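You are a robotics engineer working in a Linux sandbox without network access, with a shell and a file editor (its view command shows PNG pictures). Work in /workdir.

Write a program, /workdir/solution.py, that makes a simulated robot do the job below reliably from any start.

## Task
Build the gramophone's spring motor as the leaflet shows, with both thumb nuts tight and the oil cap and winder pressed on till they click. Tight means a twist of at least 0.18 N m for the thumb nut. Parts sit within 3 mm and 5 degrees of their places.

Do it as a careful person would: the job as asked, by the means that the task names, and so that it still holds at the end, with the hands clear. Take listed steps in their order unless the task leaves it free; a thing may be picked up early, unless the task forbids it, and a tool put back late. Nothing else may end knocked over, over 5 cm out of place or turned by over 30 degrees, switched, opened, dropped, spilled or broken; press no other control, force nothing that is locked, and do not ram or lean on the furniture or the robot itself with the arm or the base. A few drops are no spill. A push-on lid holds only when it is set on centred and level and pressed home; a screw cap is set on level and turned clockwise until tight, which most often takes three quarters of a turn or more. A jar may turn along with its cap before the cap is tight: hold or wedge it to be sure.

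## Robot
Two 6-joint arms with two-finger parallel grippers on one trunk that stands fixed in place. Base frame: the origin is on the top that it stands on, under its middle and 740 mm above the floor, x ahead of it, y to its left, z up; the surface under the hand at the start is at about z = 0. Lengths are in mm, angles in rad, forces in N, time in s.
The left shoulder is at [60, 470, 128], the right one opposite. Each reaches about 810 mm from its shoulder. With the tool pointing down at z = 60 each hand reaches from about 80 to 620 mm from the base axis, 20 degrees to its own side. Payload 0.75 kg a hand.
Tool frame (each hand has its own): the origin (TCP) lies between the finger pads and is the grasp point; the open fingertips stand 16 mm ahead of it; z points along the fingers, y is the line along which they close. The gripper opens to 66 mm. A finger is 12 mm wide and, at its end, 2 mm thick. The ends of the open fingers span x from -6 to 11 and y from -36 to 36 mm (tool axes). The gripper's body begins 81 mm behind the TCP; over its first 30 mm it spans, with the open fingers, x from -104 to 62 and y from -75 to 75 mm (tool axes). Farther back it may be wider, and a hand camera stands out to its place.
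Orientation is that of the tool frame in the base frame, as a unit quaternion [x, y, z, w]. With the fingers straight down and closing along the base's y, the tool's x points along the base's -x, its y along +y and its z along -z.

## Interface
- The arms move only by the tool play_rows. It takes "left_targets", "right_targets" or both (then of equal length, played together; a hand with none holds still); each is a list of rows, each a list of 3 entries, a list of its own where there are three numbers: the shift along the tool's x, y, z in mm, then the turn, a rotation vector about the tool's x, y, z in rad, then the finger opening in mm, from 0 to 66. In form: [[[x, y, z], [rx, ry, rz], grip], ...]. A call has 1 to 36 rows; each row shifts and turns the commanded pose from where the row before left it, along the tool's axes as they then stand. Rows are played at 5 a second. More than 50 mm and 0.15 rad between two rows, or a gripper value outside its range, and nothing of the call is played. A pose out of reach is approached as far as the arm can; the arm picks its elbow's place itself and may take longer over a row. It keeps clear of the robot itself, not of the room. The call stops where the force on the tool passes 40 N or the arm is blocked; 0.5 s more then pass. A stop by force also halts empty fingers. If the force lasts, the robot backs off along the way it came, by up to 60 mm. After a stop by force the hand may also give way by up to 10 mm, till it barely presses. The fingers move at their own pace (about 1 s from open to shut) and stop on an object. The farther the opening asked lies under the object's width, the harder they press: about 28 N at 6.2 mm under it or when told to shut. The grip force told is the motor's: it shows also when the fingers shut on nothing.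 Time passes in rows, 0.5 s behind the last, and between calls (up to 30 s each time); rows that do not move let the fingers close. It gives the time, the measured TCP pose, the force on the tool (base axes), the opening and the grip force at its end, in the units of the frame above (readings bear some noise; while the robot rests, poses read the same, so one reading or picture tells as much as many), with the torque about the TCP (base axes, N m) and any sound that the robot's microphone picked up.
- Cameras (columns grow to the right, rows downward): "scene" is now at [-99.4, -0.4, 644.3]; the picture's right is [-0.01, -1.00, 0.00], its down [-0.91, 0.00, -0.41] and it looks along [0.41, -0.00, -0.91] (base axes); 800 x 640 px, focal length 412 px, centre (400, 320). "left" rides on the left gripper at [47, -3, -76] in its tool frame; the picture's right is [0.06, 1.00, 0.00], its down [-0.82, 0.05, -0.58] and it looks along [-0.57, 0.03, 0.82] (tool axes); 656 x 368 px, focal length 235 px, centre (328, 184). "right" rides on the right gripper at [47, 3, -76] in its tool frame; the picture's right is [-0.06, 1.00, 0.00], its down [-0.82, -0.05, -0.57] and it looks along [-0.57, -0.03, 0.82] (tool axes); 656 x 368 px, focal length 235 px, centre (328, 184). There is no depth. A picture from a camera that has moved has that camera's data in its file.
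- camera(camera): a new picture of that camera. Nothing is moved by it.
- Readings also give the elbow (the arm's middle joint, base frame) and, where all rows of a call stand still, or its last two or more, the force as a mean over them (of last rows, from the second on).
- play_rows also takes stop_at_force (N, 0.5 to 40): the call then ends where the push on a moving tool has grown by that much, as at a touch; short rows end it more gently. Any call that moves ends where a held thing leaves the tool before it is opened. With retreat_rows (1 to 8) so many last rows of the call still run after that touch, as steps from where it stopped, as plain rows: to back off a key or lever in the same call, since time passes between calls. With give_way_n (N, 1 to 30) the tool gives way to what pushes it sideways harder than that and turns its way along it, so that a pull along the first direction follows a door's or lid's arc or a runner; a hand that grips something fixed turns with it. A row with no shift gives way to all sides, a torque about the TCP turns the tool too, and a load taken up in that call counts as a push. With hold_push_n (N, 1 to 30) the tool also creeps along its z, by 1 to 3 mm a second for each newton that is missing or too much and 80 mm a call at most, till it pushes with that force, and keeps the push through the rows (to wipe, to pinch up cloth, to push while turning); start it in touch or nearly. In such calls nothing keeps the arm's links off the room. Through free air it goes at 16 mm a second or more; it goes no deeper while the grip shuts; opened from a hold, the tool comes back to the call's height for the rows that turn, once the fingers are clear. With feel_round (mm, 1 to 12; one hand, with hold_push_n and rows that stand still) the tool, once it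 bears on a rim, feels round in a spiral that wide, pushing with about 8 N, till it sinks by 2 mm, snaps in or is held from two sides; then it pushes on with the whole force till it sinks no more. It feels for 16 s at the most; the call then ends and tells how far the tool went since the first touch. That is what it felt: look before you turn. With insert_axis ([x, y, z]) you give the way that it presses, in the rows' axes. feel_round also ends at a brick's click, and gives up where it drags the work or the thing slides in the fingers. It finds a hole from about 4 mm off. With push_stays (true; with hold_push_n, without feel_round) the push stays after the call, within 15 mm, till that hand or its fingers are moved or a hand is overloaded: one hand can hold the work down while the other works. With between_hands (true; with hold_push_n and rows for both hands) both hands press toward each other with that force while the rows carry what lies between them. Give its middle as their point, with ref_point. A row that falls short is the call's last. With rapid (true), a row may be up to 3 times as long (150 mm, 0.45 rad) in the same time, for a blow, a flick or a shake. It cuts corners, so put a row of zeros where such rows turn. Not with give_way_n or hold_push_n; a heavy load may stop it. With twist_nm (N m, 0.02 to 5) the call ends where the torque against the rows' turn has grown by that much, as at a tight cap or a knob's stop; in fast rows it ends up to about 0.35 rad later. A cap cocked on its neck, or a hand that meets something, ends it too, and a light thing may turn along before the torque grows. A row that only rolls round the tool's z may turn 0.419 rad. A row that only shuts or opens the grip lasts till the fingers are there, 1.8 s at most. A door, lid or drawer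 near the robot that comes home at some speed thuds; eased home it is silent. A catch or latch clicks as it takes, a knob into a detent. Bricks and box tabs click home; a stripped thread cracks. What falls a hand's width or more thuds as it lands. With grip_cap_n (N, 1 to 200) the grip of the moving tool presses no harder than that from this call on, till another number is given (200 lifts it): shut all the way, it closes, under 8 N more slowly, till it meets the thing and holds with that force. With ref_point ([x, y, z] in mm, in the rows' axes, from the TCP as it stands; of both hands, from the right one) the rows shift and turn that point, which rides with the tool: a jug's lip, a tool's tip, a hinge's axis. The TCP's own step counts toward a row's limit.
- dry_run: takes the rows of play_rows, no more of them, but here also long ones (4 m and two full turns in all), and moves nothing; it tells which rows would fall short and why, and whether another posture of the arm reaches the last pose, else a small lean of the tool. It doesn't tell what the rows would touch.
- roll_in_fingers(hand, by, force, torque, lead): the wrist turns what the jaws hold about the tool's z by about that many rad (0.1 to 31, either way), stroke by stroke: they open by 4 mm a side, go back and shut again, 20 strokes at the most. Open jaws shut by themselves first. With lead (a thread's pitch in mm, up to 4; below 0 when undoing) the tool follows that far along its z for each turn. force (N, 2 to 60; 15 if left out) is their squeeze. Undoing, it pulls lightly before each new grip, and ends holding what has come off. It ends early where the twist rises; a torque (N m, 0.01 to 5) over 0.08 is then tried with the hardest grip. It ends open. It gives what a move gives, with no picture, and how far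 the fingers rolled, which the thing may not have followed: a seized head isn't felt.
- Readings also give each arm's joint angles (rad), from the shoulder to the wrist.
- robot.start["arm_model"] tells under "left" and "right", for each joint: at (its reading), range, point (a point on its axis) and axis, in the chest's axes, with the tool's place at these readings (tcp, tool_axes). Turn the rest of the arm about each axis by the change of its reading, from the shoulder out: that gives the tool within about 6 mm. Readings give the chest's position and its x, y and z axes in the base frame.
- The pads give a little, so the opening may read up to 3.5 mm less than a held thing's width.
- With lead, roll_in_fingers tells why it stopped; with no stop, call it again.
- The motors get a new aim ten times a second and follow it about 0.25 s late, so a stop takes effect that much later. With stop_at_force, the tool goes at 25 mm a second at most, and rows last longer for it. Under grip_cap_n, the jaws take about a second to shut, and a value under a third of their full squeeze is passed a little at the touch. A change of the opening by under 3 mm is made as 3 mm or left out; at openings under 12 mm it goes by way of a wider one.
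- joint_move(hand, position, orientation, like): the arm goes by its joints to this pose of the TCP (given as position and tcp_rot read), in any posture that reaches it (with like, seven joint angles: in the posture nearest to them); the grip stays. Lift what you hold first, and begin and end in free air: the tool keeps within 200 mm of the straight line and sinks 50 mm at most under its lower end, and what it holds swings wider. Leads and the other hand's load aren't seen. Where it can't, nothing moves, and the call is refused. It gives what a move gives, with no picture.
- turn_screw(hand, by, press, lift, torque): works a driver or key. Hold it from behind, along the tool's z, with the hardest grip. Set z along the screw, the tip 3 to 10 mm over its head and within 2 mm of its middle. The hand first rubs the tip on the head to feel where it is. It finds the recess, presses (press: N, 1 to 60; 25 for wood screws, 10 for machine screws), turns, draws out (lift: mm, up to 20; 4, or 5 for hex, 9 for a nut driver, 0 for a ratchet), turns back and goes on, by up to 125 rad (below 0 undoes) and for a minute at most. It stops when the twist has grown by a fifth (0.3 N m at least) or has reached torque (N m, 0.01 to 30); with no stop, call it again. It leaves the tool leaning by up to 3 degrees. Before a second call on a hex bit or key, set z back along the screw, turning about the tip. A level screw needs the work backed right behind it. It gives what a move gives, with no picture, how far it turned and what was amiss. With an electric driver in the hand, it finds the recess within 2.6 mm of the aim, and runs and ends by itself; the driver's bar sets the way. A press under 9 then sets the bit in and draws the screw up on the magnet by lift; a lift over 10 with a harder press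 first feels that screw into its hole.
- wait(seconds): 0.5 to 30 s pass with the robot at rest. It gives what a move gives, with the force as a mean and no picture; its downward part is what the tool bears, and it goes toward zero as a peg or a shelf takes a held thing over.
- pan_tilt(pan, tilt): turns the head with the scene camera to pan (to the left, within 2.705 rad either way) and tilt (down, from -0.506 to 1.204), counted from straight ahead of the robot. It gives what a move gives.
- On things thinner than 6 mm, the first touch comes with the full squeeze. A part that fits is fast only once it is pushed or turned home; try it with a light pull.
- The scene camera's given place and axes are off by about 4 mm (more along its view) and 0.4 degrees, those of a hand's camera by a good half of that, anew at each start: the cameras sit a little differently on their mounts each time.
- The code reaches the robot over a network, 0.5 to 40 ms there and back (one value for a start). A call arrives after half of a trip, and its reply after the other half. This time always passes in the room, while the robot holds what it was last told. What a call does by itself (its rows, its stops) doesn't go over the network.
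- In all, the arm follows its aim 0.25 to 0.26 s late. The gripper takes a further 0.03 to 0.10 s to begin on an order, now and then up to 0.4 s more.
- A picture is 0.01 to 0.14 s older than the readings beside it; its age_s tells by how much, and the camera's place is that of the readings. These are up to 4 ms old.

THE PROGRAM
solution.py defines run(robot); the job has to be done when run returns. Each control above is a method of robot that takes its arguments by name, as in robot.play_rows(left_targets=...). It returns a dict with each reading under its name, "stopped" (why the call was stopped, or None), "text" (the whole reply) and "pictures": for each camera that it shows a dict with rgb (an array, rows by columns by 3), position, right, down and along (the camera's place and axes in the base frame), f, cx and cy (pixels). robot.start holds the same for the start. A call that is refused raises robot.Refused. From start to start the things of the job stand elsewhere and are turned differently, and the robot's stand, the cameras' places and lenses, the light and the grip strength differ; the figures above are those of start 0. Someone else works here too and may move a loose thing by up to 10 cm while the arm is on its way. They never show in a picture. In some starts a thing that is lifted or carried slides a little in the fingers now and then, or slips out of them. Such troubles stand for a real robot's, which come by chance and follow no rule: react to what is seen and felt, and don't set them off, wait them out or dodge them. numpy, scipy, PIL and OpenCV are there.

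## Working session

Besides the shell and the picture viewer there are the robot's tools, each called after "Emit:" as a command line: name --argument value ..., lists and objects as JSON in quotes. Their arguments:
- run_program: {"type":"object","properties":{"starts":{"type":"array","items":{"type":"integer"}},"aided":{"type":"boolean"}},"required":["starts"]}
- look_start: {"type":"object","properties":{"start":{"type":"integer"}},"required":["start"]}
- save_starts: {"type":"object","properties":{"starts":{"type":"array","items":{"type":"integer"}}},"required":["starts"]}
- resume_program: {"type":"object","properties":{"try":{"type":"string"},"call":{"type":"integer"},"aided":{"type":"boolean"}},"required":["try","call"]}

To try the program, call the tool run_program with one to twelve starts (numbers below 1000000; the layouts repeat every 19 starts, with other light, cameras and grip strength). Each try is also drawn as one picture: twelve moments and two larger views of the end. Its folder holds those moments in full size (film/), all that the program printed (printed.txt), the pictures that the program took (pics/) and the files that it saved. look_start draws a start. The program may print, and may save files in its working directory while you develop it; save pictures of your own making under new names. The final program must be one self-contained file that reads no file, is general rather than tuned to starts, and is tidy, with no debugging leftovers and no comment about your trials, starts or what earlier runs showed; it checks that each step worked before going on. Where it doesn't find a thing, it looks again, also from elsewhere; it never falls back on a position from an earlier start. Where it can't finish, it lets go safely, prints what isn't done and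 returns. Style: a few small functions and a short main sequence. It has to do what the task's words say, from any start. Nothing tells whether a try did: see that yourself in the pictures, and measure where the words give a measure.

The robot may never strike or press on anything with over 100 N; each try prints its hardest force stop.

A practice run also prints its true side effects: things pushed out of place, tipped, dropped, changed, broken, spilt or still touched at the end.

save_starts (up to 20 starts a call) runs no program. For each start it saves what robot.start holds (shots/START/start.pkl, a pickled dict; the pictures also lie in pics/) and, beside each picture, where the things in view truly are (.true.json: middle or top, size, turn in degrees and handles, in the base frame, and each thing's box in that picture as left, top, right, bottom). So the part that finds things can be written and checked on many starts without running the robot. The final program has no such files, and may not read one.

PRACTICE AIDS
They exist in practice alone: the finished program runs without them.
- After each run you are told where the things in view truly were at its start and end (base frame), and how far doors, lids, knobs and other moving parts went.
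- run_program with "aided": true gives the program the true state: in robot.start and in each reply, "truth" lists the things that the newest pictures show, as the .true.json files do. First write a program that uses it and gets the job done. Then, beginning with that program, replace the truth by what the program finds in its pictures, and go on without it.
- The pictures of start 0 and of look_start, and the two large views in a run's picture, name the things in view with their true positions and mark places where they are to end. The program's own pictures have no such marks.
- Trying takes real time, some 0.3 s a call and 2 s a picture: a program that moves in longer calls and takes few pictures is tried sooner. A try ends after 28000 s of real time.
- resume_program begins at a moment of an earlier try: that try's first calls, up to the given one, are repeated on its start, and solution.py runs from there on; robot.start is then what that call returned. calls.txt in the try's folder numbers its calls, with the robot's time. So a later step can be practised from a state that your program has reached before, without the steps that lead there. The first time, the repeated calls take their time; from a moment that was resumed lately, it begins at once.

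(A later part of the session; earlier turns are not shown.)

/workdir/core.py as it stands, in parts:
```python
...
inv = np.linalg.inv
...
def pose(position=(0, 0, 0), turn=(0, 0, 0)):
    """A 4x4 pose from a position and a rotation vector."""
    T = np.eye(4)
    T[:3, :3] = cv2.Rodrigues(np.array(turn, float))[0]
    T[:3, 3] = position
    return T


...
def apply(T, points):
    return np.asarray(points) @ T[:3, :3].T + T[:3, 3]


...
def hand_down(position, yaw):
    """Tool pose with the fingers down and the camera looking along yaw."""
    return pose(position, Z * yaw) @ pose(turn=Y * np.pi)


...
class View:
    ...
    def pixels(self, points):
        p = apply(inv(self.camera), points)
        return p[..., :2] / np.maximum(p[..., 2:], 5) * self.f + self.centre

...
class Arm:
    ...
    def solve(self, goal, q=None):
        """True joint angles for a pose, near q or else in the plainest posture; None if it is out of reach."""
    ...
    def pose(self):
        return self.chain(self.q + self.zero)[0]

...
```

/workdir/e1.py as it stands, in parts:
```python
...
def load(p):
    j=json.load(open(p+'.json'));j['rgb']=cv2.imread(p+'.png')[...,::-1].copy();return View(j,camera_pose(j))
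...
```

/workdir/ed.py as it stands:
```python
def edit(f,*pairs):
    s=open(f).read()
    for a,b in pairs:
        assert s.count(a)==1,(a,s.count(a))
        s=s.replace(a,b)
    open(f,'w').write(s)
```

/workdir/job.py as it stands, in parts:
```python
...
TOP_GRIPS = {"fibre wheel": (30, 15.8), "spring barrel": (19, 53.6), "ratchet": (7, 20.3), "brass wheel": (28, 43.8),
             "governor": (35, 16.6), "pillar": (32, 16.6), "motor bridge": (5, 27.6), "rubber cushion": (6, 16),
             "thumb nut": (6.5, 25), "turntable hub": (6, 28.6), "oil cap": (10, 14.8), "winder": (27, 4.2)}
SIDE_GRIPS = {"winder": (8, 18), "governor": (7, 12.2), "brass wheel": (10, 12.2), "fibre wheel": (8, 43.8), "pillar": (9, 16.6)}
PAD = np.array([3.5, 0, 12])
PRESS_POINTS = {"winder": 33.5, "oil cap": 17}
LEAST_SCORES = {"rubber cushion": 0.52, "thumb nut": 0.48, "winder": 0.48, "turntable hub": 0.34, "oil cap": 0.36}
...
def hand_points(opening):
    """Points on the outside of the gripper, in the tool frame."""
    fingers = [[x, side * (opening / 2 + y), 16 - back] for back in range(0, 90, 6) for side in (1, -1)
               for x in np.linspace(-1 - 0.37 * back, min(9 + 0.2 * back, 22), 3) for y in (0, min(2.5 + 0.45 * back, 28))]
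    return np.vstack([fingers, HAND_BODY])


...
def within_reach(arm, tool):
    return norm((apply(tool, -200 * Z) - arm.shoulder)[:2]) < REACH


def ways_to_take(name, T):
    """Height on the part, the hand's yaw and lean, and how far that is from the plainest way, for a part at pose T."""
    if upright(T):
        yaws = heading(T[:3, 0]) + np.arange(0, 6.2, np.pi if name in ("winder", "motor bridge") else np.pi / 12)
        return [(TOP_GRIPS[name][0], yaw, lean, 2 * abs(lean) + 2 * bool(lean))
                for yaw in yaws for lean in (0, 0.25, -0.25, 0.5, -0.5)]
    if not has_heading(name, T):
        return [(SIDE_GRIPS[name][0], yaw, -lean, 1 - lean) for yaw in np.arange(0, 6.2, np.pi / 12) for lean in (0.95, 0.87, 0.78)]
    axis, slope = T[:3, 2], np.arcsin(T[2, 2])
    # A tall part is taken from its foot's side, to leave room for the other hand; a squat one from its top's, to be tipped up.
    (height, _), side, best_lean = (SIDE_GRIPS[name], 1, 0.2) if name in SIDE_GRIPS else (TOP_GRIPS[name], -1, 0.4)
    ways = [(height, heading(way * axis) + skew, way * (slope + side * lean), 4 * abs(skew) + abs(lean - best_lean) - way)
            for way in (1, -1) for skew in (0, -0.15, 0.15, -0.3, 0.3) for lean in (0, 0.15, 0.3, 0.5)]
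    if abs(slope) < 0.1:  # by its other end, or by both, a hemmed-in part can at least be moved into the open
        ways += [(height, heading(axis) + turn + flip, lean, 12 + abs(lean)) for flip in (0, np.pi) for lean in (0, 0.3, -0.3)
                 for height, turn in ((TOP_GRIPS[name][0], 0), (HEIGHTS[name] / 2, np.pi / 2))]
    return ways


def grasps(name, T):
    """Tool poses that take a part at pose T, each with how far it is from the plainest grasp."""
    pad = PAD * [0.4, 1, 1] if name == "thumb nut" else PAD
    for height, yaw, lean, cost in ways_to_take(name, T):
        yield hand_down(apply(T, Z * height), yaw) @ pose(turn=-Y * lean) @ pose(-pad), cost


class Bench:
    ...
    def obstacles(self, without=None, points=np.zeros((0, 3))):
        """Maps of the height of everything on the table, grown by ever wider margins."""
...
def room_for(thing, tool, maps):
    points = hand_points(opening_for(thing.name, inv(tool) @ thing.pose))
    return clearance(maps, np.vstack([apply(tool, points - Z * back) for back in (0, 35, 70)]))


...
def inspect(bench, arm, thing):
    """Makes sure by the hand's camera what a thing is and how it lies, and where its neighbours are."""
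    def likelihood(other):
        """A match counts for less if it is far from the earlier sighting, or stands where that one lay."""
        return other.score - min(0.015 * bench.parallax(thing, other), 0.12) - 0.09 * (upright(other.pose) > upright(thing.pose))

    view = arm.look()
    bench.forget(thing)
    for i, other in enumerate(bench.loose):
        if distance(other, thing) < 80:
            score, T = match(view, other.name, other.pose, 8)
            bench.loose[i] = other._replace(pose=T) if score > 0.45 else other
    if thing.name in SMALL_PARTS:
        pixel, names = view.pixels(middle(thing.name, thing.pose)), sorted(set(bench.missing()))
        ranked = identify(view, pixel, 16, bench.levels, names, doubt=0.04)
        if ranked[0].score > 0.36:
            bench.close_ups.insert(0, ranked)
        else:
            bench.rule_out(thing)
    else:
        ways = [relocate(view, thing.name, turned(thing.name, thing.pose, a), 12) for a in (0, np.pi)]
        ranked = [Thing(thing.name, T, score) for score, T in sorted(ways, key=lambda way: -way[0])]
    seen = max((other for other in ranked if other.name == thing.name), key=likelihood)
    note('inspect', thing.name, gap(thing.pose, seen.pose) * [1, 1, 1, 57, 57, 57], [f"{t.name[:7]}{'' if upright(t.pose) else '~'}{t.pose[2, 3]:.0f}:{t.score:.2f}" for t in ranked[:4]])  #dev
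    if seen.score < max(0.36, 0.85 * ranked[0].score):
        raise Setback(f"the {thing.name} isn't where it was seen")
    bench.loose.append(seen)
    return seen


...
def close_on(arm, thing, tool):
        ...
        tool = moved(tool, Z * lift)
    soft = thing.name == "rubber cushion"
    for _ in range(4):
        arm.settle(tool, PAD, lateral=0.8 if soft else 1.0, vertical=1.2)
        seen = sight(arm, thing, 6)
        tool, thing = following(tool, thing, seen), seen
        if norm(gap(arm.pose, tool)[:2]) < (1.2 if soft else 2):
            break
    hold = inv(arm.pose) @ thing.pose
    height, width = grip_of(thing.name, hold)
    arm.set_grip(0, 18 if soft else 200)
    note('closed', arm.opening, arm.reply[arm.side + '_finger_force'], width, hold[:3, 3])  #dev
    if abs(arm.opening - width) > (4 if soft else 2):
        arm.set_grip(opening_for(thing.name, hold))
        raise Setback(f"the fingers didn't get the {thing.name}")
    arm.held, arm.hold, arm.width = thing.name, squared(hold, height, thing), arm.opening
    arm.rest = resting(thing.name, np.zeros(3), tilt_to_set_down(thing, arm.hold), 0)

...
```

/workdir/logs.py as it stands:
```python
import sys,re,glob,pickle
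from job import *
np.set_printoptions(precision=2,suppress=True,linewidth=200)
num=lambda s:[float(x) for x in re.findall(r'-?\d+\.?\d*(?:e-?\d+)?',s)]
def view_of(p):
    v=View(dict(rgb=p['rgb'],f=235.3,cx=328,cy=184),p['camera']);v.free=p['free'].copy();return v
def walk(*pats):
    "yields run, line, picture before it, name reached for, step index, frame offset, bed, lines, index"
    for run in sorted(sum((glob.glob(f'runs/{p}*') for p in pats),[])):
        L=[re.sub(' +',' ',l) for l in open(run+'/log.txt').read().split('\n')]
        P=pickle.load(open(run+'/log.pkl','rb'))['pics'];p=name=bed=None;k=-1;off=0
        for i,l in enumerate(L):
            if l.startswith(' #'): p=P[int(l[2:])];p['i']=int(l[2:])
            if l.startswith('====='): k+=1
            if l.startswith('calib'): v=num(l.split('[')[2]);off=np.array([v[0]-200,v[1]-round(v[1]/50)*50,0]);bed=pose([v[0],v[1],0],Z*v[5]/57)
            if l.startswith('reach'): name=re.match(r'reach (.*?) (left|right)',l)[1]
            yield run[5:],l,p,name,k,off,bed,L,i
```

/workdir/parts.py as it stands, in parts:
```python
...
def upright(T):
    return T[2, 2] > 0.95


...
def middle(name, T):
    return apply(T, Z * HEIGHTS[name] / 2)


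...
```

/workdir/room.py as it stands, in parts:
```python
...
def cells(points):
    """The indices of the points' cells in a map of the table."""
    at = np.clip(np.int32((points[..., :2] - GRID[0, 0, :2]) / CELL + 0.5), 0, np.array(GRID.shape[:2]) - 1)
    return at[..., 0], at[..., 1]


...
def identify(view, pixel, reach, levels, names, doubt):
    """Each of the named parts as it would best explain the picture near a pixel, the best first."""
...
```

View /workdir/w/m.png

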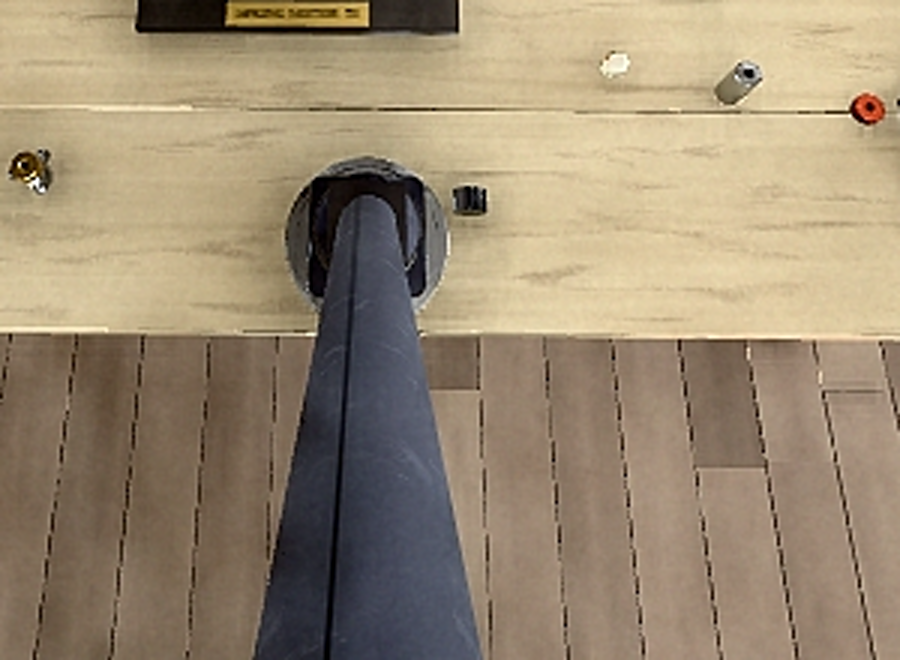

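```bash
cd /workdir && cat > /tmp/e.py <<'EOF'
import sys; sys.path.insert(0,'/workdir')
from ed import edit
edit('job.py',
('''def grasps(name, T):
    """Tool poses that take a part at pose T, each with how far it is from the plainest grasp."""
    pad = PAD * [0.4, 1, 1] if name == "thumb nut" else PAD
    for height, yaw, lean, cost in ways_to_take(name, T):
        yield hand_down(apply(T, Z * height), yaw) @ pose(turn=-Y * lean) @ pose(-pad), cost
''','''def either_end_up(name, T):
    """Pose T; for a lying squat part whose ends are alike, also the same pose end for end."""
    reversible = name in ("ratchet", "rubber cushion", "thumb nut") and not upright(T)
    return [T, T @ pose(Z * HEIGHTS[name], X * np.pi)] if reversible else [T]


def grasps(name, T):
    """Tool poses that take a part at pose T, each with how far it is from the plainest grasp."""
    pad = PAD * [0.4, 1, 1] if name == "thumb nut" else PAD
    for part in either_end_up(name, T):
        for height, yaw, lean, cost in ways_to_take(name, part):
            yield hand_down(apply(part, Z * height), yaw) @ pose(turn=-Y * lean) @ pose(-pad), cost
'''),
('''    hold = inv(arm.pose) @ thing.pose
    height, width''','''    hold = min((inv(arm.pose) @ T for T in either_end_up(thing.name, thing.pose)), key=lambda hold: hold[2, 2])
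    height, width'''))
EOF
python3 /tmp/e.py; sed -n '/^def pose/,/^def inv/p' core.py
```

```text
def pose(position=(0, 0, 0), turn=(0, 0, 0)):
    """A 4x4 pose from a position and a rotation vector."""
    T = np.eye(4)
    T[:3, :3] = cv2.Rodrigues(np.array(turn, float))[0]
    T[:3, 3] = position
    return T


def turn_of(T):
    return Rotation.from_matrix(T[:3, :3]).as_rotvec()


def twist(x):
    return pose(x[:3], x[3:])


def twist_of(T):
    return np.r_[T[:3, 3], turn_of(T)]


def gap(a, b):
    """Shift and turn, in world axes, that lead from pose a to pose b."""
    return np.r_[b[:3, 3] - a[:3, 3], turn_of(b @ inv(a))]


def moved(T, shift=(0, 0, 0), turn=(0, 0, 0)):
    """T shifted, and turned about its own origin, in world axes."""
    out = pose(turn=turn) @ T
    out[:3, 3] = T[:3, 3] + shift
    return out


def between(a, b, step, turn_step=0.13):
    """Evenly spaced poses on the straight way from a to b, b included."""
    d = gap(a, b)
    n = int(np.ceil(max(norm(d[:3]) / step, norm(d[3:]) / turn_step, 1)))
    return [moved(a, d[:3] * i / n, d[3:] * i / n) for i in range(1, n + 1)]


def apply(T, points):
    return np.asarray(points) @ T[:3, :3].T + T[:3, 3]


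def unit(v):
    return v / (norm(v, axis=-1, keepdims=True) + 1e-12)


def heading(v):
    return np.arctan2(v[1], v[0])


def wrap(angle):
    return (angle + np.pi) % (2 * np.pi) - np.pi


def minimise(misses, x, rounds=4):
    """Gauss-Newton steps that give little weight to stray misses."""
    for _ in range(rounds):
        r = misses(x)
        J = np.transpose([(misses(x + 1e-3 * e) - r) / 1e-3 for e in np.eye(len(x))])
        weight = 1 / np.sqrt(1 + (r / max(2, 2 * np.median(abs(r)))) ** 2)
        x = x - np.linalg.lstsq(J * weight[:, None], r * weight, rcond=None)[0]
    return x


def yaw_of(tool):
    """The heading along which a hand's camera looks."""
    return heading(tool[:3, 1]) - np.pi / 2


def at_height(T, z):
    return moved(T, Z * (z - T[2, 3]))


def hand_down(position, yaw):
    """Tool pose with the fingers down and the camera looking along yaw."""
    return pose(position, Z * yaw) @ pose(turn=Y * np.pi)


# ---------------------------------------------------------------- outlines
# An outline is an array with a row for each edge point: position, tangent and polarity
# (+1 or -1: which side is the brighter; 0: either).

def line(a, b, polarity, spacing=2.0, span=(0.06, 0.94)):
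    a, b = np.array(a, float), np.array(b, float)
    t = np.linspace(*span, max(3, int(norm(b - a) / spacing)))[:, None]
    return np.c_[a + (b - a) * t, np.tile([*unit(b - a), polarity], (len(t), 1))]


def circle(centre, radius, polarity):
    a = np.linspace(0, 2 * np.pi, int(np.clip(radius * 4, 20, 64)), endpoint=False)
    c, s = np.cos(a), np.sin(a)
    return np.c_[centre + radius * np.c_[c, s, 0 * a], -s, c, 0 * a, polarity + 0 * a]


def corners(x0, x1, y0, y1, z):
    return np.array([[x0, y0, z], [x1, y0, z], [x1, y1, z], [x0, y1, z]], float)


def sides(polygon):
    return zip(polygon, np.roll(polygon, -1, 0))


PLATE_TOP = 18.0
LABEL = corners(-51.2, -32.8, -50.4, 50.4, PLATE_TOP + 0.4)
FINGER = np.array([[18.95, 24.96, -36.55], [8.93, 0.25, 15.75], [-0.98, -0.07, 14.92], [-31.33, 8.44, -67.47]])


def bed_outline(eye, rounding=3.0):
    """The bright label and the dark plate's rounded silhouette, but for sides that are seen against their own shadow."""
    edges = [line(a, b, -1) for a, b in sides(LABEL)]
    for a, b in sides(corners(rounding - 55, 55 - rounding, rounding - 115, 115 - rounding, PLATE_TOP - rounding)):
        outward = unit((a + b) * [1, 1, 0])
        if (eye - a) @ (outward - 0.15 * Z) < 0:
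            wall = Z * (10 - 2 * rounding) * ((eye - a) @ outward > rounding)
            tangent = unit(np.cross(b - a, eye - a + wall))
            shift = rounding * tangent * np.sign(tangent @ outward) - wall
            edges.append(line(a + shift, b + shift, 1, 3.0, (0.03, 0.97)))
    return np.vstack(edges)


def finger_points(opening):
    return [(FINGER + Y * opening / 2) * [1, side, 1] for side in (1, -1)]


def finger_outline(opening):
    spans = (0.3, 0.93), (0.25, 0.8), (0.05, 0.85)
    return np.vstack([line(f[i], f[i + 1], side, 2.0, spans[i])
                      for side, f in zip((1, -1), finger_points(opening)) for i in range(3)])


# ---------------------------------------------------------------- pictures

class View:
    """A picture, the pose of its camera, and which of its pixels are free to be used."""

    def __init__(self, picture, camera):
        self.rgb, self.f, self.camera = picture["rgb"], picture["f"], camera
        self.centre = np.array([picture["cx"], picture["cy"]]) - 0.5
        self.smooth = cv2.GaussianBlur(self.rgb.astype(np.float32), (0, 0), 0.7)
        self.free = np.zeros(self.rgb.shape[:2], np.uint8)
        self.free[1:-1, 1:-1] = 1
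        self.maps = None

    def pixels(self, points):
        p = apply(inv(self.camera), points)
        return p[..., :2] / np.maximum(p[..., 2:], 5) * self.f + self.centre

    def hide(self, polygon, margin=2):
        polygon = np.int32(np.clip(polygon, -3000, 3000).round())
        cv2.fillPoly(self.free, [polygon], 0)
        cv2.polylines(self.free, [polygon], True, 0, 2 * margin)

    def sample(self, image, at):
        at = at.astype(np.float32)
        return cv2.remap(image, at[..., 0], at[..., 1], cv2.INTER_LINEAR)

    def traced(self, T, outline):
        """Pixels and pixel normals of an outline at pose T."""
        at = self.pixels(apply(T, outline[:, :3]))
        along = unit(self.pixels(apply(T, outline[:, :3] + 0.1 * outline[:, 3:6])) - at)
        return at, along[:, ::-1] * [-1, 1]

    def contrast(self, at, normals, polarity):
        """Strength of the edge across each normal; nan where the picture isn't free."""
        step = self.sample(self.smooth, at + normals) - self.sample(self.smooth, at - normals)
        strength = np.where(polarity == 0, norm(step, axis=-1) / 1.5, polarity * step[..., :2].mean(-1))
        free = self.sample(self.free.astype(np.float32), at) > 0.99
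        return np.where(free, strength, np.nan)

    def edges(self, T, outline, reach):
        """The best edge within reach of each outline point: pixels, normals and weights."""
        at, normals = self.traced(T, outline)
        s = np.arange(-reach - 2, reach + 2.1, 0.5)
        strength = self.contrast(at[:, None] + normals[:, None] * s[:, None], normals[:, None], outline[:, 6:])
        padded = np.nan_to_num(strength)
        peak = (padded >= np.roll(padded, 1, 1)) & (padded >= np.roll(padded, -1, 1))
        rating = peak * np.sqrt(np.maximum(padded, 0)) * np.exp(-0.5 * (s / reach) ** 2)
        best = rating[:, 4:-4].argmax(1) + 4
        rows = np.arange(len(at))
        near = strength[rows[:, None], best[:, None] + np.arange(-2, 3)]
        usable = np.isfinite(near).all(1) & (rating[rows, best] > 0)
        near = np.nan_to_num(near)
        hump = np.maximum(near - 0.6 * near[:, 2:3], 0)
        offset = s[best] + hump @ np.arange(-1, 1.1, 0.5) / (hump.sum(1) + 1e-9)
        weight = usable * np.clip((near[:, 2] - 4) / 16, 0, 1)
        return at + normals * offset[:, None], normals, weight, np.isfinite(strength[:, len(s) // 2])


def slide(view, T, outline, reach):
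    """T, shifted across the line of sight to where the outline best meets the picture's edges."""
    points = outline(apply(inv(T), view.camera[:3, 3]))
    at, normals = view.traced(T, points)
    s = np.linspace(-reach, reach, 2 * int(reach / 1.5) + 1)
    shifts = np.stack(np.meshgrid(s, s), -1).reshape(-1, 2)
    strength = view.contrast(at[:, None] + shifts, normals[:, None], points[:, 6:])
    best = shifts[np.clip(np.nan_to_num(strength, nan=8), 0, 30).sum(0).argmax()]
    depth = np.median(apply(inv(view.camera) @ T, points[:, :3])[:, 2])
    return moved(T, view.camera[:3, :2] @ best * depth / view.f)


def fit(view, prior, outline, spread, reaches=(6, 4, 3, 2, 2), start=None):
    """Fits an outline to the picture. Gives its pose, the information gained and the share of it found."""
    stiffness = np.diag(1 / np.array(spread, float) ** 2)
    T = prior if start is None else start
    for reach in reaches:
        points = outline(apply(inv(T), view.camera[:3, 3]))
        targets, normals, weight, visible = view.edges(T, points, reach)
        for softness in (0.6, 0.4, 0.25, 0.25):
            local = inv(view.camera) @ T
            p = apply(local, points[:, :3])
            p[:, 2] = np.maximum(p[:, 2], 5)
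            miss = ((p[:, :2] / p[:, 2:] * view.f + view.centre - targets) * normals).sum(1)
            g = np.c_[normals, -(normals * p[:, :2]).sum(1) / p[:, 2]] * view.f / p[:, 2:] @ local[:3, :3]
            J = np.c_[g, np.cross(points[:, :3], g)]
            w = weight / (1 + (miss / (reach * softness * 1.5)) ** 2) ** 2 / (0.5 * reach) ** 2
            information = J.T @ (J * w[:, None])
            pull = J.T @ (w * miss) + stiffness @ twist_of(inv(prior) @ T)
            T = T @ twist(-np.linalg.solve(information + stiffness, pull))
    found = (weight * (abs(miss) < 1)).sum() / max(visible.sum(), 0.2 * len(points))
    return T, information, found


# ---------------------------------------------------------------- the arms

JOINTS = [0, 1, 3, 4, 5, 6]


def reading_pose(reply, side):
    return pose(reply[side + "_position"], Rotation.from_quat(reply[side + "_tcp_rot"]).as_rotvec())


def camera_pose(picture):
    T = pose(picture["position"])
    T[:3, :3] = Rotation.from_matrix(np.c_[picture["right"], picture["down"], picture["along"]]).as_matrix()
    return T


class Arm:
    """One arm with its hand camera. Poses are true ones: the joints' zero errors are taken out."""

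    def __init__(self, robot, side):
        self.robot, self.side = robot, side
        model, chest = robot.start["arm_model"][side], np.array(robot.start["chest position"])
        self.home = np.array(model["at"])[JOINTS]
        self.points = np.array(model["point"])[JOINTS] + chest
        self.axes = unit(np.array(model["axis"])[JOINTS])
        self.limits = np.array(model["range"])[JOINTS]
        self.tool = pose(model["tcp"] + chest, Rotation.from_matrix(np.transpose(model["tool_axes"])).as_rotvec())
        self.shoulder = self.points[1]
        self.sign = np.sign(self.shoulder[1])
        self.mount = inv(reading_pose(robot.start, side)) @ camera_pose(robot.start["pictures"][side])
        self.zero = np.zeros(6)
        self.held, self.hold, self.width, self.rest = None, None, None, None
        self.sounds, self.elbow_room = "", 25.0
        self.read(robot.start)
        self.aim, self.grip = self.q + self.friction(self.q)[0], 66.0

    def chain(self, q):
        """Tool pose and Jacobian at true joint angles q."""
        T, axes, points = np.eye(4), [], []
        for axis, point, angle in zip(self.axes, self.points, q - self.home):
            axes.append(T[:3, :3] @ axis)
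            points.append(apply(T, point))
            turn = pose(turn=axis * angle)
            turn[:3, 3] = point - turn[:3, :3] @ point
            T = T @ turn
        T = T @ self.tool
        return T, np.vstack([np.cross(axes, T[:3, 3] - points).T, np.transpose(axes)])

    def solve(self, goal, q=None):
        """True joint angles for a pose, near q or else in the plainest posture; None if it is out of reach."""
        if q is None:
            outward = unit((apply(goal, -200 * Z) - self.shoulder) * [1, 1, 0])
            pitch = np.arctan2(goal[:3, 2] @ outward, -goal[2, 2])
            swing, roll = self.sign * np.array([-heading(outward), wrap(yaw_of(goal) - heading(outward))])
            q = np.array([swing, 0.1, 1.6, 0, 1.44 - pitch, roll])
        for _ in range(25):
            T, J = self.chain(q)
            miss = gap(T, goal)
            if norm(miss * [1, 1, 1, 200, 200, 200]) < 0.01:
                inside = (q > self.limits[:, 0] + 0.05) & (q < self.limits[:, 1] - 0.05)
                return q if inside.all() else None
            change = np.linalg.lstsq(J, miss, rcond=None)[0]
            q = q + change / max(1, abs(change).max() / 0.3)
        return None

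    def elbow_fits(self, q):
        """Whether the elbow, which swings out behind the shoulder when the hand is near, keeps within its room."""
        swing, lift = (pose(turn=axis * angle) for axis, angle in zip(self.axes[:2], q - self.home))
        return self.sign * apply(swing @ lift, self.points[2] - self.shoulder)[1] < self.elbow_room

    def friction(self, q):
        """Middle and half width of the band within which a joint's aim can lie without moving it."""
        load = norm((self.chain(q)[0][:3, 3] - self.shoulder)[:2]) / 490
        return np.array([[0, -19.5 * load, -4.5, 0, 0, 0], [3, 15.5 * load, 5, 4, 4, 4]]) / 1000

    def read(self, reply):
        q = np.array(reply[self.side + "_joint angles"])[JOINTS]
        T, J = self.chain(q)
        miss = reply[self.side + "_position"] - T[:3, 3]
        self.q = q + J[:3].T @ np.linalg.solve(J[:3] @ J[:3].T + 200 ** 2 * np.eye(3), miss)
        self.opening, self.torque = reply[self.side + "_opening"], reply[self.side + "_wrist_torque"][2]
        self.sounds += str(reply.get("heard") or "")
        self.force = np.array(reply[self.side + "_contact_force"])  #dev
        self.reply = reply  #dev
        if reply.get("heard"): note('HEARD', reply["heard"])  #dev

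    @property
    def pose(self):
        return self.chain(self.q + self.zero)[0]

    def aim_for(self, q, change):
        """The aim that brings the joints to true angles q when they get there by the given change."""
        middle, half = self.friction(q)
        return q - self.zero + middle + half * np.clip(change / 0.002, -1, 1)

    def sync(self, aim=None):
        """Gives the motors an absolute aim, by default the present pose, so that rows start from a known one."""
        self.aim = self.aim_for(self.q + self.zero, 0) if aim is None else aim
        T = self.chain(self.aim)[0]
        try:
            self.read(self.robot.joint_move(
                hand=self.side, position=T[:3, 3].tolist(), like=np.insert(self.aim, 2, 0).tolist(),
                orientation=Rotation.from_matrix(T[:3, :3]).as_quat().tolist()))
        except self.robot.Refused:
            note('sync refused')  #dev
            self.aim = self.q

    def rows(self, aims, step, turn_step):
        poses = [self.chain(self.aim)[0]]
        for aim in aims:
            poses += between(poses[-1], self.chain(aim)[0], step, turn_step)
        steps = [inv(a) @ b for a, b in zip(poses, poses[1:])]
        return [[s[:3, 3].tolist(), turn_of(s).tolist(), self.grip] for s in steps]

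    def call(self, rows, **options):
        """Plays rows. Gives why they were stopped, if they were."""
        try:
            reply = self.robot.play_rows(**{self.side + "_targets": rows}, **options)
        except self.robot.Refused as refusal:
            raise Setback(refusal) from refusal
        self.read(reply)
        return reply["stopped"]

    def play(self, aims, **options):
        """Plays joint aims, as the motors count them."""
        rows = self.rows(aims, 48, 0.145)
        for i in range(0, len(rows), 36):
            stopped = self.call(rows[i:i + 36], **options)
            if stopped:
                self.sync()
                raise Setback(stopped)
        self.aim = aims[-1]

    def push(self, force, seconds, **options):
        """Lets the tool creep along its fingers until it presses with a force."""
        self.call([[[0, 0, 0], [0, 0, 0], self.grip]] * int(5 * seconds), hold_push_n=force, **options)
        note('   push', force, self.pose[:3, 3], self.force, str(self.reply['stopped'])[30:90])  #dev

    def roll(self, angle, **options):
        """Rolls the hand alone, clockwise as seen along its fingers. Gives why it was stopped, if it was."""
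        count = int(abs(angle) / 0.41) + 1
        stopped = self.call([[[0, 0, 0], [0, 0, angle / count], self.grip]] * count, **options)
        self.aim = self.aim - np.eye(6)[5] * self.sign * angle
        if stopped:
            self.sync(np.r_[self.aim[:5], self.q[5]])
        return stopped

    def allows(self, path):
        """Whether the arm can follow a path of true joint angles without meeting the robot itself."""
        picks = np.unique(np.linspace(0, len(path) - 1, 30).round().astype(int))
        rows = self.rows([path[i] - self.zero for i in picks], 999, 9)
        return "short" not in self.robot.dry_run(**{self.side + "_targets": rows})["text"]

    def straight(self, q, goals, step=30):
        """The joints' path from q along straight lines through the goals; None if it leaves the reach."""
        path = [q]
        for goal in goals:
            for waypoint in between(self.chain(path[-1])[0], goal, step):
                path.append(self.solve(waypoint, path[-1]))
                if path[-1] is None:
                    return None
        return path

    def sweep(self, a, b):
        """The path on which all joints turn evenly from a to b."""
        speed = np.max([abs(self.chain(q)[1] @ (b - a)) / [30, 30, 30, 0.1, 0.1, 0.1] for q in (a, b)])
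        return list(np.linspace(a, b, int(speed) + 2))

    def follow(self, path):
        self.play([self.aim_for(b, b - a) for a, b in zip(path, path[1:])])

    def move(self, goal, step=30):
        path = self.straight(self.q + self.zero, [goal], step)
        if path is None:
            raise Setback("a pose is out of the arm's reach")
        self.follow(path)

    def settle(self, goal, point=(0, 0, 0), lateral=0.6, vertical=1.5, tries=12):
        """Brings a point of the tool to where the goal has it; small sideways misses are left to the light joints."""
        goal, extra = goal @ pose(point), np.zeros(6)
        for _ in range(tries):
            T, J = self.chain(self.q + self.zero)
            J[:3] += np.cross(J[3:].T, T[:3, :3] @ point).T
            miss = gap(T @ pose(point), goal)
            coarse = abs(miss[2]) > vertical or norm(miss[3:]) > 0.02
            if not coarse and norm(miss[:2]) < lateral:
                break
            joints = [0, 1, 2, 3, 4, 5] if coarse else [0, 3, 4]
            weights = np.array([1, 1, coarse, 60, 60, 60])
            wanted = np.zeros(6)
            wanted[joints] = np.linalg.lstsq(J[:, joints] * weights[:, None], miss * weights, rcond=None)[0]
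            wanted *= abs(wanted) * (norm(J[:3], axis=0) + 50) > (0.7 if coarse else 0.3)
            extra, before = np.where(extra * wanted > 0, extra, 0), self.q
            self.play([self.aim_for(self.q + self.zero + wanted, wanted * 99) + extra])
            extra += (abs(self.q - before) < 0.4 * abs(wanted)) * np.sign(wanted) * 0.0015
        if _ == tries - 1: note('settle gave up', miss[:3])  #dev

    def sink(self, depth):
        """Lowers the tool by the shoulder alone, so that the other joints stay as they have settled."""
        lever = -self.chain(self.q + self.zero)[1][2, 1]
        aim = self.aim.copy()
        aim[1] = self.q[1] + self.friction(self.q)[:, 1].sum()
        self.play([aim + np.eye(6)[1] * d / lever for d in np.linspace(0, depth, int(depth / 4) + 2)[1:]])

    def set_grip(self, opening, force=200):
        self.grip = float(np.clip(opening, 0, 66))
        self.play([self.aim], grip_cap_n=force)

    def look(self):
        """The hand camera's picture, without the fingers."""
        reply, tool = self.robot.camera(camera=self.side), self.pose
        view = View(reply["pictures"][self.side], tool @ self.mount)
        for a, b, c, d in (view.pixels(apply(tool, f)) for f in finger_points(self.opening)):
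            knuckle = a + (b - a) * 0.25
            edge = knuckle + (knuckle - view.centre) * [9, 0]
            view.hide(np.array([d, c, b, knuckle, edge, [edge[0], d[1] + 99]]))
        PICS.append(dict(tag=str(LOG[-1:])[:60], side=self.side, rgb=view.rgb, camera=view.camera, tool=self.pose, q=self.q, opening=self.opening, truth=reply.get('truth'), free=view.free.copy(), hold=self.hold, held=self.held))  #dev
        LOG.append(f'   #{len(PICS) - 1}')  #dev
        return view

    def find_fingers(self):
        """Corrects the camera's place on the hand by the fingers that it sees."""
        view = View(self.robot.camera(camera=self.side)["pictures"][self.side], self.mount)
        T, _, found = fit(view, np.eye(4), lambda eye: finger_outline(self.opening),
                          [3, 3, 3, 0.003, 0.003, 0.003], (14, 10, 6, 4, 2, 2))
        if found > 0.5:
            self.mount = inv(T) @ self.mount
        note('fingers', found, T[:3, 3])  #dev
```

Emit:
resume_program --try "051_start177" --call 218 --aided true

```text
start 177: the program ran to its end; ended at 917 s after 390 calls; force stops 0; side effects: none; picture: runs/055_start177/film.png
truly, at the start (base frame, mm): fibre wheel middle [55.0, 123.0, 19.0], turned -164.0 degrees; spring barrel middle [79.0, 316.0, 13.0], turned 143.0 degrees; brass wheel middle [359.0, 337.0, 20.0], turned -47.0 degrees; ratchet middle [53.0, -71.0, 8.0], turned -15.0 degrees; governor middle [42.0, 216.0, 20.0], turned 125.0 degrees; motor bridge middle [283.0, -232.0, 27.0], turned -90.0 degrees; pillar middle [315.0, 29.0, 21.0], turned 84.0 degrees; rubber cushion middle [95.0, -344.0, 5.0], turned 56.0 degrees; pillar middle [107.0, -252.0, 21.0], turned 109.0 degrees; rubber cushion middle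 [392.0, 140.0, 5.0], turned 66.0 degrees; turntable hub middle [162.0, 339.0, 9.0], turned 34.0 degrees; thumb nut middle [408.0, -224.0, 7.0], turned -110.0 degrees; thumb nut middle [198.0, -240.0, 7.0], turned 56.0 degrees; oil cap middle [125.0, -173.0, 9.0], turned 25.0 degrees; winder middle [297.0, 138.0, 9.0], turned -70.0 degrees; leaflet middle [533.0, 75.0, 133.0], turned -92.0 degrees
truly, at the end (base frame, mm): fibre wheel middle [200.0, 27.0, 37.0], turned -179.0 degrees; spring barrel middle [200.0, 95.0, 31.0], turned 143.0 degrees; brass wheel middle [359.0, 337.0, 20.0], turned -47.0 degrees; ratchet middle [29.0, -67.0, 11.0], turned -91.0 degrees; governor middle [42.0, 216.0, 20.0], turned 125.0 degrees; motor bridge middle [283.0, -232.0, 27.0], turned -90.0 degrees; pillar middle [315.0, 29.0, 21.0], turned 84.0 degrees; rubber cushion middle [95.0, -344.0, 5.0], turned 56.0 degrees; rubber cushion middle [392.0, 140.0, 5.0], turned 66.0 degrees; turntable hub middle [162.0, 339.0, 9.0], turned 34.0 degrees; thumb nut middle [408.0, -224.0, 7.0], turned -110.0 degrees; winder middle [297.0, 138.0, 9.0], turned -70.0 degrees; wheel board middle [296.0, 313.0, 13.0], turned -79.0 degrees; motor bed middle [200.0, 50.0, 48.0], turned -90.0 degrees; bridge rest middle [283.0, -232.0, 11.0], turned -90.0 degrees
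Setback with the ratchet: it can't be seen or got at
Setback with the ratchet: it can't be seen or got at
Setback with the ratchet: it can't be seen or got at
Setback with the ratchet: it can't be seen or got at
Setback with the ratchet: it can't be seen or got at
Setback with the ratchet: it can't be seen or got at
Setback with the ratchet: it can't be seen or got at
Setback with the ratchet: it can't be seen or got at
Setback with the ratchet: it can't be seen or got at
Setback with the ratchet: it can't be seen or got at
Setback with the ratchet: it can't be seen or got at
Setback with the ratchet: it can't be seen or got at
Setback with the ratchet: it can't be seen or got at
Setback with the ratchet: it can't be seen or got at
Setback with the ratchet: it can't be seen or got at
Setback with the ratchet: it can't be seen or got at
Setback with the ratchet: it can't be seen or got at
Setback with the ratchet: it can't be seen or got at
Setback with the ratchet: it can't be seen or got at
Setback with the ratchet: it can't be seen or got at
                ~~~~~~~~~^^^^^^^^
  File "/workdir/job.py", line 931, in carry_out
    raise Setback(f"{step.name} on post {step.post + 1}: {trouble or 'it never got into the right hand'}")
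core.Setback: ratchet on post 2: it can't be seen or got at
```

```bash
cd /workdir && cut -c1-200 runs/055_start177/log.txt | head -8; cat > i7.py <<'EOF'
from logs import *
b=pickle.load(open('runs/052_start177/state0_119.pkl','rb'))
P=pickle.load(open('runs/055_start177/log.pkl','rb'))['pics']
w=view_of(P[0]);r=identify(w,w.pixels(np.array([26,-67,8.])),16,b.levels,['ratchet'],.04)[0]
print(r.score,middle(r.name,r.pose),r.pose[:3,2],b.feet[0].mean(0))
maps=b.obstacles()
for part in either_end_up(r.name,r.pose):
  for height,yaw,lean,cost in ways_to_take(r.name,part):
    tool=hand_down(apply(part, Z * height), yaw) @ pose(turn=-Y * lean) @ pose(-PAD)
    room=room_for(r,tool,maps)
    if room: print(round(np.degrees(yaw)),round(lean,2),round(cost,1),room,[(within_reach(a,tool),a.solve(tool@pose(-Z*70)) is not None) for a in b.arms])
tool=hand_down(middle(r.name,r.pose),np.radians(90))@pose(turn=Y*.5)@pose(-PAD)
for lean in (.5,-.5):
  for yaw in (90,105,-90,-75):
    tool=hand_down(middle(r.name,r.pose),np.radians(yaw))@pose(turn=-Y*lean)@pose(-PAD)
    pts=np.vstack([apply(tool,hand_points(43)-Z*k) for k in (0,35,70)]);bad=pts[:,2]<=maps[0][cells(pts)]
    print(lean,yaw,room_for(r,tool,maps),bad.sum(),pts[bad][:3].round().tolist())
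EOF
python3 i7.py
```

```text
===== ratchet 1 220
survey 37 [] []
reach ratchet right [ 25.5 -66.8  -0. ] yaw -255.0 lean 28.65 room 4
   #0
inspect ratchet [-6.3 -0.3 10.5 68.5 69.5 69.5] ['ratchet~10:0.56', 'ratchet0:0.44', 'rubber 0:0.33', 'thumb n~13:0.29']
NO ROOM ratchet [ 25.5 -66.8  -0. ] 0.54
SETBACK it can't be seen or got at
survey 34 [] []
0.579300012588501 [ 26.57 -66.86  10.47] [-1.   -0.02  0.  ] [-1.88 -0.41 24.08]
0.5 90 3 0 []
0.5 105 4 0 []
0.5 -90 0 241 [[5.0, -52.0, 18.0], [-6.0, -52.0, 18.0], [5.0, -48.0, 23.0]]
0.5 -75 0 227 [[-0.0, -51.0, 28.0], [-1.0, -47.0, 32.0], [-2.0, -43.0, 37.0]]
-0.5 90 0 293 [[5.0, -50.0, 17.0], [-6.0, -50.0, 17.0], [5.0, -46.0, 22.0]]
-0.5 105 0 312 [[0.0, -52.0, 22.0], [-1.0, -47.0, 26.0], [-2.0, -42.0, 30.0]]
-0.5 -90 3 0 []
-0.5 -75 4 0 []
```

```bash
cd /workdir && cat > /tmp/e.py <<'EOF'
import sys; sys.path.insert(0,'/workdir')
from ed import edit
edit('job.py',
('''12 + abs(lean)) for flip in (0, np.pi) for lean in (0, 0.3, -0.3)
                 for height, turn in''','''12 + abs(lean)) for flip in (0, np.pi) for lean in LEANS
                 for height, turn in'''),
('''        return [(TOP_GRIPS[name][0], yaw, lean, 2 * abs(lean) + 2 * bool(lean))
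                for yaw in yaws for lean in (0, 0.25, -0.25, 0.5, -0.5)]
''','''        return [(TOP_GRIPS[name][0], yaw, lean, 2 * abs(lean) + 2 * bool(lean)) for yaw in yaws for lean in LEANS]
'''),
('''PRESS_POINTS =''','''LEANS = (0, 0.25, -0.25, 0.5, -0.5)
PRESS_POINTS ='''))
EOF
python3 /tmp/e.py; python3 i7.py | head -8
```

```text
0.579300012588501 [ 26.57 -66.86  10.47] [-1.   -0.02  0.  ] [-1.88 -0.41 24.08]
-89 -0.5 12.5 3 [(np.False_, False), (np.True_, True)]
91 0.5 12.5 3 [(np.False_, False), (np.True_, True)]
91 0.5 12.5 3 [(np.False_, False), (np.True_, True)]
271 -0.5 12.5 3 [(np.False_, False), (np.True_, True)]
0.5 90 3 0 []
0.5 105 4 0 []
0.5 -90 0 241 [[5.0, -52.0, 18.0], [-6.0, -52.0, 18.0], [5.0, -48.0, 23.0]]
```

Emit:
resume_program --try "051_start177" --call 218 --aided true

```text
start 177: the program ran to its end; ended at 377 s after 92 calls; force stops 0; side effects: none; picture: runs/056_start177/film.png
truly, at the start (base frame, mm): fibre wheel middle [55.0, 123.0, 19.0], turned -164.0 degrees; spring barrel middle [79.0, 316.0, 13.0], turned 143.0 degrees; brass wheel middle [359.0, 337.0, 20.0], turned -47.0 degrees; ratchet middle [53.0, -71.0, 8.0], turned -15.0 degrees; governor middle [42.0, 216.0, 20.0], turned 125.0 degrees; motor bridge middle [283.0, -232.0, 27.0], turned -90.0 degrees; pillar middle [315.0, 29.0, 21.0], turned 84.0 degrees; rubber cushion middle [95.0, -344.0, 5.0], turned 56.0 degrees; pillar middle [107.0, -252.0, 21.0], turned 109.0 degrees; rubber cushion middle [392.0, 140.0, 5.0], turned 66.0 degrees; turntable hub middle [162.0, 339.0, 9.0], turned 34.0 degrees; thumb nut middle [408.0, -224.0, 7.0], turned -110.0 degrees; thumb nut middle [198.0, -240.0, 7.0], turned 56.0 degrees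; oil cap middle [125.0, -173.0, 9.0], turned 25.0 degrees; winder middle [297.0, 138.0, 9.0], turned -70.0 degrees; leaflet middle [533.0, 75.0, 133.0], turned -92.0 degrees
truly, at the end (base frame, mm): fibre wheel middle [200.0, 27.0, 37.0], turned -179.0 degrees; spring barrel middle [200.0, 95.0, 31.0], turned 143.0 degrees; brass wheel middle [359.0, 337.0, 20.0], turned -47.0 degrees; ratchet middle [200.0, 95.0, 51.0], turned 6.0 degrees; governor middle [42.0, 216.0, 20.0], turned 125.0 degrees; motor bridge middle [283.0, -232.0, 27.0], turned -90.0 degrees; pillar middle [315.0, 29.0, 21.0], turned 84.0 degrees; rubber cushion middle [95.0, -344.0, 5.0], turned 56.0 degrees; pillar middle [107.0, -252.0, 21.0], turned 109.0 degrees; rubber cushion middle [392.0, 140.0, 5.0], turned 66.0 degrees; turntable hub middle [162.0, 339.0, 9.0], turned 34.0 degrees; thumb nut middle [408.0, -224.0, 7.0], turned -110.0 degrees; thumb nut middle [198.0, -240.0, 7.0], turned 56.0 degrees; oil cap middle [125.0, -173.0, 9.0], turned 25.0 degrees; winder middle [297.0, 138.0, 9.0], turned -70.0 degrees; wheel board middle [296.0, 313.0, 13.0], turned -79.0 degrees
Setback with the ratchet: stopped in row 5 (right hand): the held thing left the tool; the commanded pose is now the measured one
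```

```bash
cd /workdir && grep -v '#\|^sight' runs/056_start177/log.txt | cut -c1-170 | head -24; echo 5 > upto.txt; echo "runs/052_start178/state0_119.pkl 4 282" > resume.txt
```

```text
===== ratchet 1 220
survey 37 [] []
reach ratchet right [ 25.5 -66.8  -0. ] yaw -255.0 lean 28.65 room 4
inspect ratchet [  8.4   0.2  10.5  69.4 -68.2 -68.2] ['ratchet~10:0.54', 'ratchet0:0.45', 'pillar~9:0.34', 'rubber 0:0.31']
reach ratchet right [ 33.9 -66.6  10.5] yaw -268.99 lean 28.65 room 3
inspect ratchet [-14.9  -0.1   0.   -0.   -0.  177.5] ['ratchet~10:0.65', 'ratchet0:0.40', 'oil cap-0:0.29', 'rubber 0:0.27']
reach ratchet right [ 19.  -66.6  10.5] yaw 89.38 lean 28.65 room 3
inspect ratchet [ 15.1  -0.9  -0.   -0.    0.  177.8] ['ratchet~10:0.59', 'ratchet-0:0.38', 'rubber 0:0.29', 'oil cap0:0.29']
reach ratchet right [ 34.1 -67.5  10.5] yaw 88.14 lean 28.65 room 3
inspect ratchet [-0.1  0.  -0.   0.   0.   0. ] ['ratchet~10:0.68', 'ratchet0:0.39', 'rubber -0:0.31', 'oil cap0:0.29']
closed 14.8 31.1 14.52 [ 2.  -7.5 12.7]
SETBACK stopped in row 5 (right hand): the held thing left the tool; the commanded pose is now the measured one
survey 37 [] []
reach ratchet left [ 52.5 -74.   -0. ] yaw -90.0 lean 0.0 room 3
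inspect ratchet [-1.2  0.6  0.   0.   0.   0. ] ['ratchet-0:0.76', 'pillar-0:0.61', 'ratchet~10:0.55', 'rubber -0:0.52']
   push 3 [ 52.2 -76.2  16.3] [-0.2  4.7  3.7] 
table at 0.59
closed 20.3 31.0 20.3 [ 3.6 -0.5 19.4]
in hand 0.48 [-2.8  0.1  0.  -0.  -0.  -0. ] ([4.0, -2.0, 1.0], 1)
bed 0.96 [-0.6 -0.2  0.1] -0.16
near [ 0.5  0.2 88.2 -0.3  0.2 -0.1] F [-1.   0.5  0.4] 20.3
sunk [ 1.9 -0.1 84.1  0.1  0.  -0.3] F [-1.2  3.3 13.1] 20.3
   push 4 [196.   93.2  61.2] [2.2 2.  5.8] 
felt [-0.7  0.  42.   1.1 -0.1 -0. ] F [ 0.2  0.2 -0.8] 20.3
```

Emit:
resume_program --try "051_start178" --call 282 --aided true

```text
start 178: the program ran to its end; ended at 371 s after 65 calls; force stops 0; side effects: none; picture: runs/057_start178/film.png
truly, at the start (base frame, mm): fibre wheel middle [60.0, 118.0, 19.0], turned 108.0 degrees; spring barrel middle [370.0, 277.0, 13.0], turned -176.0 degrees; brass wheel middle [331.0, 175.0, 20.0], turned -7.0 degrees; ratchet middle [66.0, 314.0, 8.0], turned -157.0 degrees; governor middle [205.0, 340.0, 20.0], turned -174.0 degrees; motor bridge middle [223.0, -321.0, 27.0], turned -109.0 degrees; pillar middle [364.0, 72.0, 21.0], turned 18.0 degrees; rubber cushion middle [78.0, -344.0, 5.0], turned -135.0 degrees; pillar middle [301.0, -73.0, 21.0], turned -52.0 degrees; rubber cushion middle [462.0, -281.0, 5.0], turned 29.0 degrees; turntable hub middle [98.0, 31.0, 9.0], turned -166.0 degrees; thumb nut middle [-7.0, -263.0, 7.0], turned -160.0 degrees; thumb nut middle [78.0, -24.0, 7.0], turned -172.0 degrees; oil cap middle [167.0, 239.0, 9.0], turned -164.0 degrees; winder middle [351.0, -178.0, 9.0], turned -10.0 degrees; leaflet middle [532.0, 49.0, 133.0], turned -91.0 degrees
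truly, at the end (base frame, mm): fibre wheel middle [200.0, -23.0, 37.0], turned 93.0 degrees; spring barrel middle [200.0, 45.0, 31.0], turned 136.0 degrees; brass wheel middle [200.0, 9.0, 38.0], turned -47.0 degrees; ratchet middle [200.0, 45.0, 51.0], turned -159.0 degrees; governor middle [199.0, -50.0, 38.0], turned 24.0 degrees; motor bridge middle [223.0, -321.0, 27.0], turned -109.0 degrees; pillar middle [364.0, 72.0, 21.0], turned 18.0 degrees; rubber cushion middle [78.0, -344.0, 5.0], turned -135.0 degrees; pillar middle [301.0, -73.0, 21.0], turned -52.0 degrees; rubber cushion middle [462.0, -281.0, 5.0], turned 29.0 degrees; turntable hub middle [98.0, 31.0, 9.0], turned -166.0 degrees; thumb nut middle [-7.0, -263.0, 7.0], turned -160.0 degrees; thumb nut middle [78.0, -24.0, 7.0], turned -172.0 degrees; oil cap middle [167.0, 239.0, 9.0], turned -164.0 degrees; winder middle [351.0, -178.0, 9.0], turned -10.0 degrees; bridge rest middle [223.0, -321.0, 11.0], turned -109.0 degrees
```

```bash
cd /workdir && grep -v '#\|^sight' runs/057_start178/log.txt | cut -c1-170 | head -14; cat > /tmp/e.py <<'EOF'
import sys; sys.path.insert(0,'/workdir')
from ed import edit
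edit('job.py',
('''def either_end_up(name, T):
    """Pose T; for a lying squat part whose ends are alike, also the same pose end for end."""
    reversible = name in ("ratchet", "rubber cushion", "thumb nut") and not upright(T)
    return [T, T @ pose(Z * HEIGHTS[name], X * np.pi)] if reversible else [T]
''','''def end_for_end(name, T):
    return T @ pose(Z * HEIGHTS[name], X * np.pi)


def either_end_up(name, T):
    """Pose T; for a lying squat part whose ends are alike, also the same pose end for end."""
    return [T, end_for_end(name, T)] if name in REVERSIBLE and name not in SIDE_GRIPS and not upright(T) else [T]
'''),
('''LEANS = (0,''','''REVERSIBLE = ("ratchet", "pillar", "rubber cushion", "thumb nut")
LEANS = (0,'''),
('''    bench.loose.append(seen)
    return seen
''','''    if thing.name in REVERSIBLE and seen.pose[:3, 2] @ thing.pose[:3, 2] < -0.5:
        seen = seen._replace(pose=end_for_end(seen.name, seen.pose))
    bench.loose.append(seen)
    return seen
'''))
EOF
python3 /tmp/e.py; echo "runs/052_start180/state0_119.pkl 4 454" > resume.txt
```

```text
===== governor 4 284
reach governor left [127.4 297.   -0. ] yaw -75.76 lean 0.0 room 4
inspect governor [  1.6  -1.   40.5 171.7  50.8   0. ] ['governo~41:0.64', 'pillar-0:0.42', 'rubber -0:0.30', 'thumb n~13:0.28']
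reach governor left [128.9 296.   40.5] yaw -90.0 lean 54.43 room 4
inspect governor [-0.4 -0.   0.   0.   0.  -1.4] ['governo~41:0.58', 'rubber -0:0.41', 'governo-0:0.38', 'pillar-0:0.36']
closed 11.8 33.6 12.2 [ 9.8 -0.4  7. ]
reach governor right [ 230.  -109.8  218.7] yaw 66.41 lean 0.0 room 4
giver [0.1 0.4 0.2]
closed 16.6 33.4 16.6 [ 2.5 -0.3 46.7]
giver [-0.2  0.4  0.5] ([-1.0, 4.0, 1.0], 0)
in hand 0.32 [-0.5 -1.2 -0.  -0.1  0.  19.9] ([-3.0, 4.0, 1.0], 0)
bed 0.99 [-0.2  0.  -0.4] 0.21
near [-0.2 -0.3 82.1 -0.2  0.  -0.2] F [-0.4  0.4  3.1] 16.6
sunk [-0.8 -2.2 68.3 -1.6  0.5  0.2] F [ 0.5 -0.8  1.9] 15.8
```

Emit:
resume_program --try "051_start180" --call 454 --aided true

```text
start 180: the program ran to its end; ended at 841 s after 151 calls; force stops 0; side effects: none; picture: runs/058_start180/film.png
truly, at the start (base frame, mm): fibre wheel middle [62.0, 177.0, 19.0], turned -162.0 degrees; spring barrel middle [175.0, 268.0, 13.0], turned 63.0 degrees; brass wheel middle [329.0, 272.0, 20.0], turned -61.0 degrees; ratchet middle [343.0, 289.0, 8.0], turned 9.0 degrees; governor middle [90.0, -8.0, 20.0], turned -7.0 degrees; motor bridge middle [334.0, -284.0, 27.0], turned -93.0 degrees; pillar middle [309.0, -142.0, 21.0], turned -81.0 degrees; rubber cushion middle [17.0, -197.0, 5.0], turned 123.0 degrees; pillar middle [259.0, -156.0, 21.0], turned -141.0 degrees; rubber cushion middle [59.0, -299.0, 5.0], turned 82.0 degrees; turntable hub middle [41.0, -78.0, 9.0], turned -93.0 degrees; thumb nut middle [292.0, 58.0, 7.0], turned 78.0 degrees; thumb nut middle [98.0, -181.0, 7.0], turned 109.0 degrees; oil cap middle [166.0, -392.0, 9.0], turned -10.0 degrees; winder middle [149.0, -316.0, 9.0], turned -57.0 degrees; leaflet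 middle [506.0, 81.0, 133.0], turned -97.0 degrees
truly, at the end (base frame, mm): fibre wheel middle [200.0, -23.0, 37.0], turned -162.0 degrees; spring barrel middle [200.0, 45.0, 31.0], turned 38.0 degrees; brass wheel middle [200.0, 9.0, 38.0], turned -122.0 degrees; ratchet middle [200.0, 45.0, 51.0], turned -79.0 degrees; governor middle [200.0, -50.0, 38.0], turned 1.0 degrees; motor bridge middle [334.0, -284.0, 27.0], turned -93.0 degrees; pillar middle [309.0, -142.0, 21.0], turned -81.0 degrees; rubber cushion middle [17.0, -197.0, 5.0], turned 123.0 degrees; pillar middle [259.0, -156.0, 21.0], turned -141.0 degrees; rubber cushion middle [59.0, -299.0, 5.0], turned 82.0 degrees; turntable hub middle [41.0, -78.0, 9.0], turned -93.0 degrees; thumb nut middle [292.0, 58.0, 7.0], turned 78.0 degrees; thumb nut middle [98.0, -181.0, 7.0], turned 109.0 degrees; oil cap middle [166.0, -392.0, 9.0], turned -10.0 degrees; winder middle [149.0, -316.0, 9.0], turned -57.0 degrees; bridge rest middle [334.0, -284.0, 11.0], turned -93.0 degrees
Setback with the governor: the governor slid off its post
Setback with the governor: it isn't on its post
```

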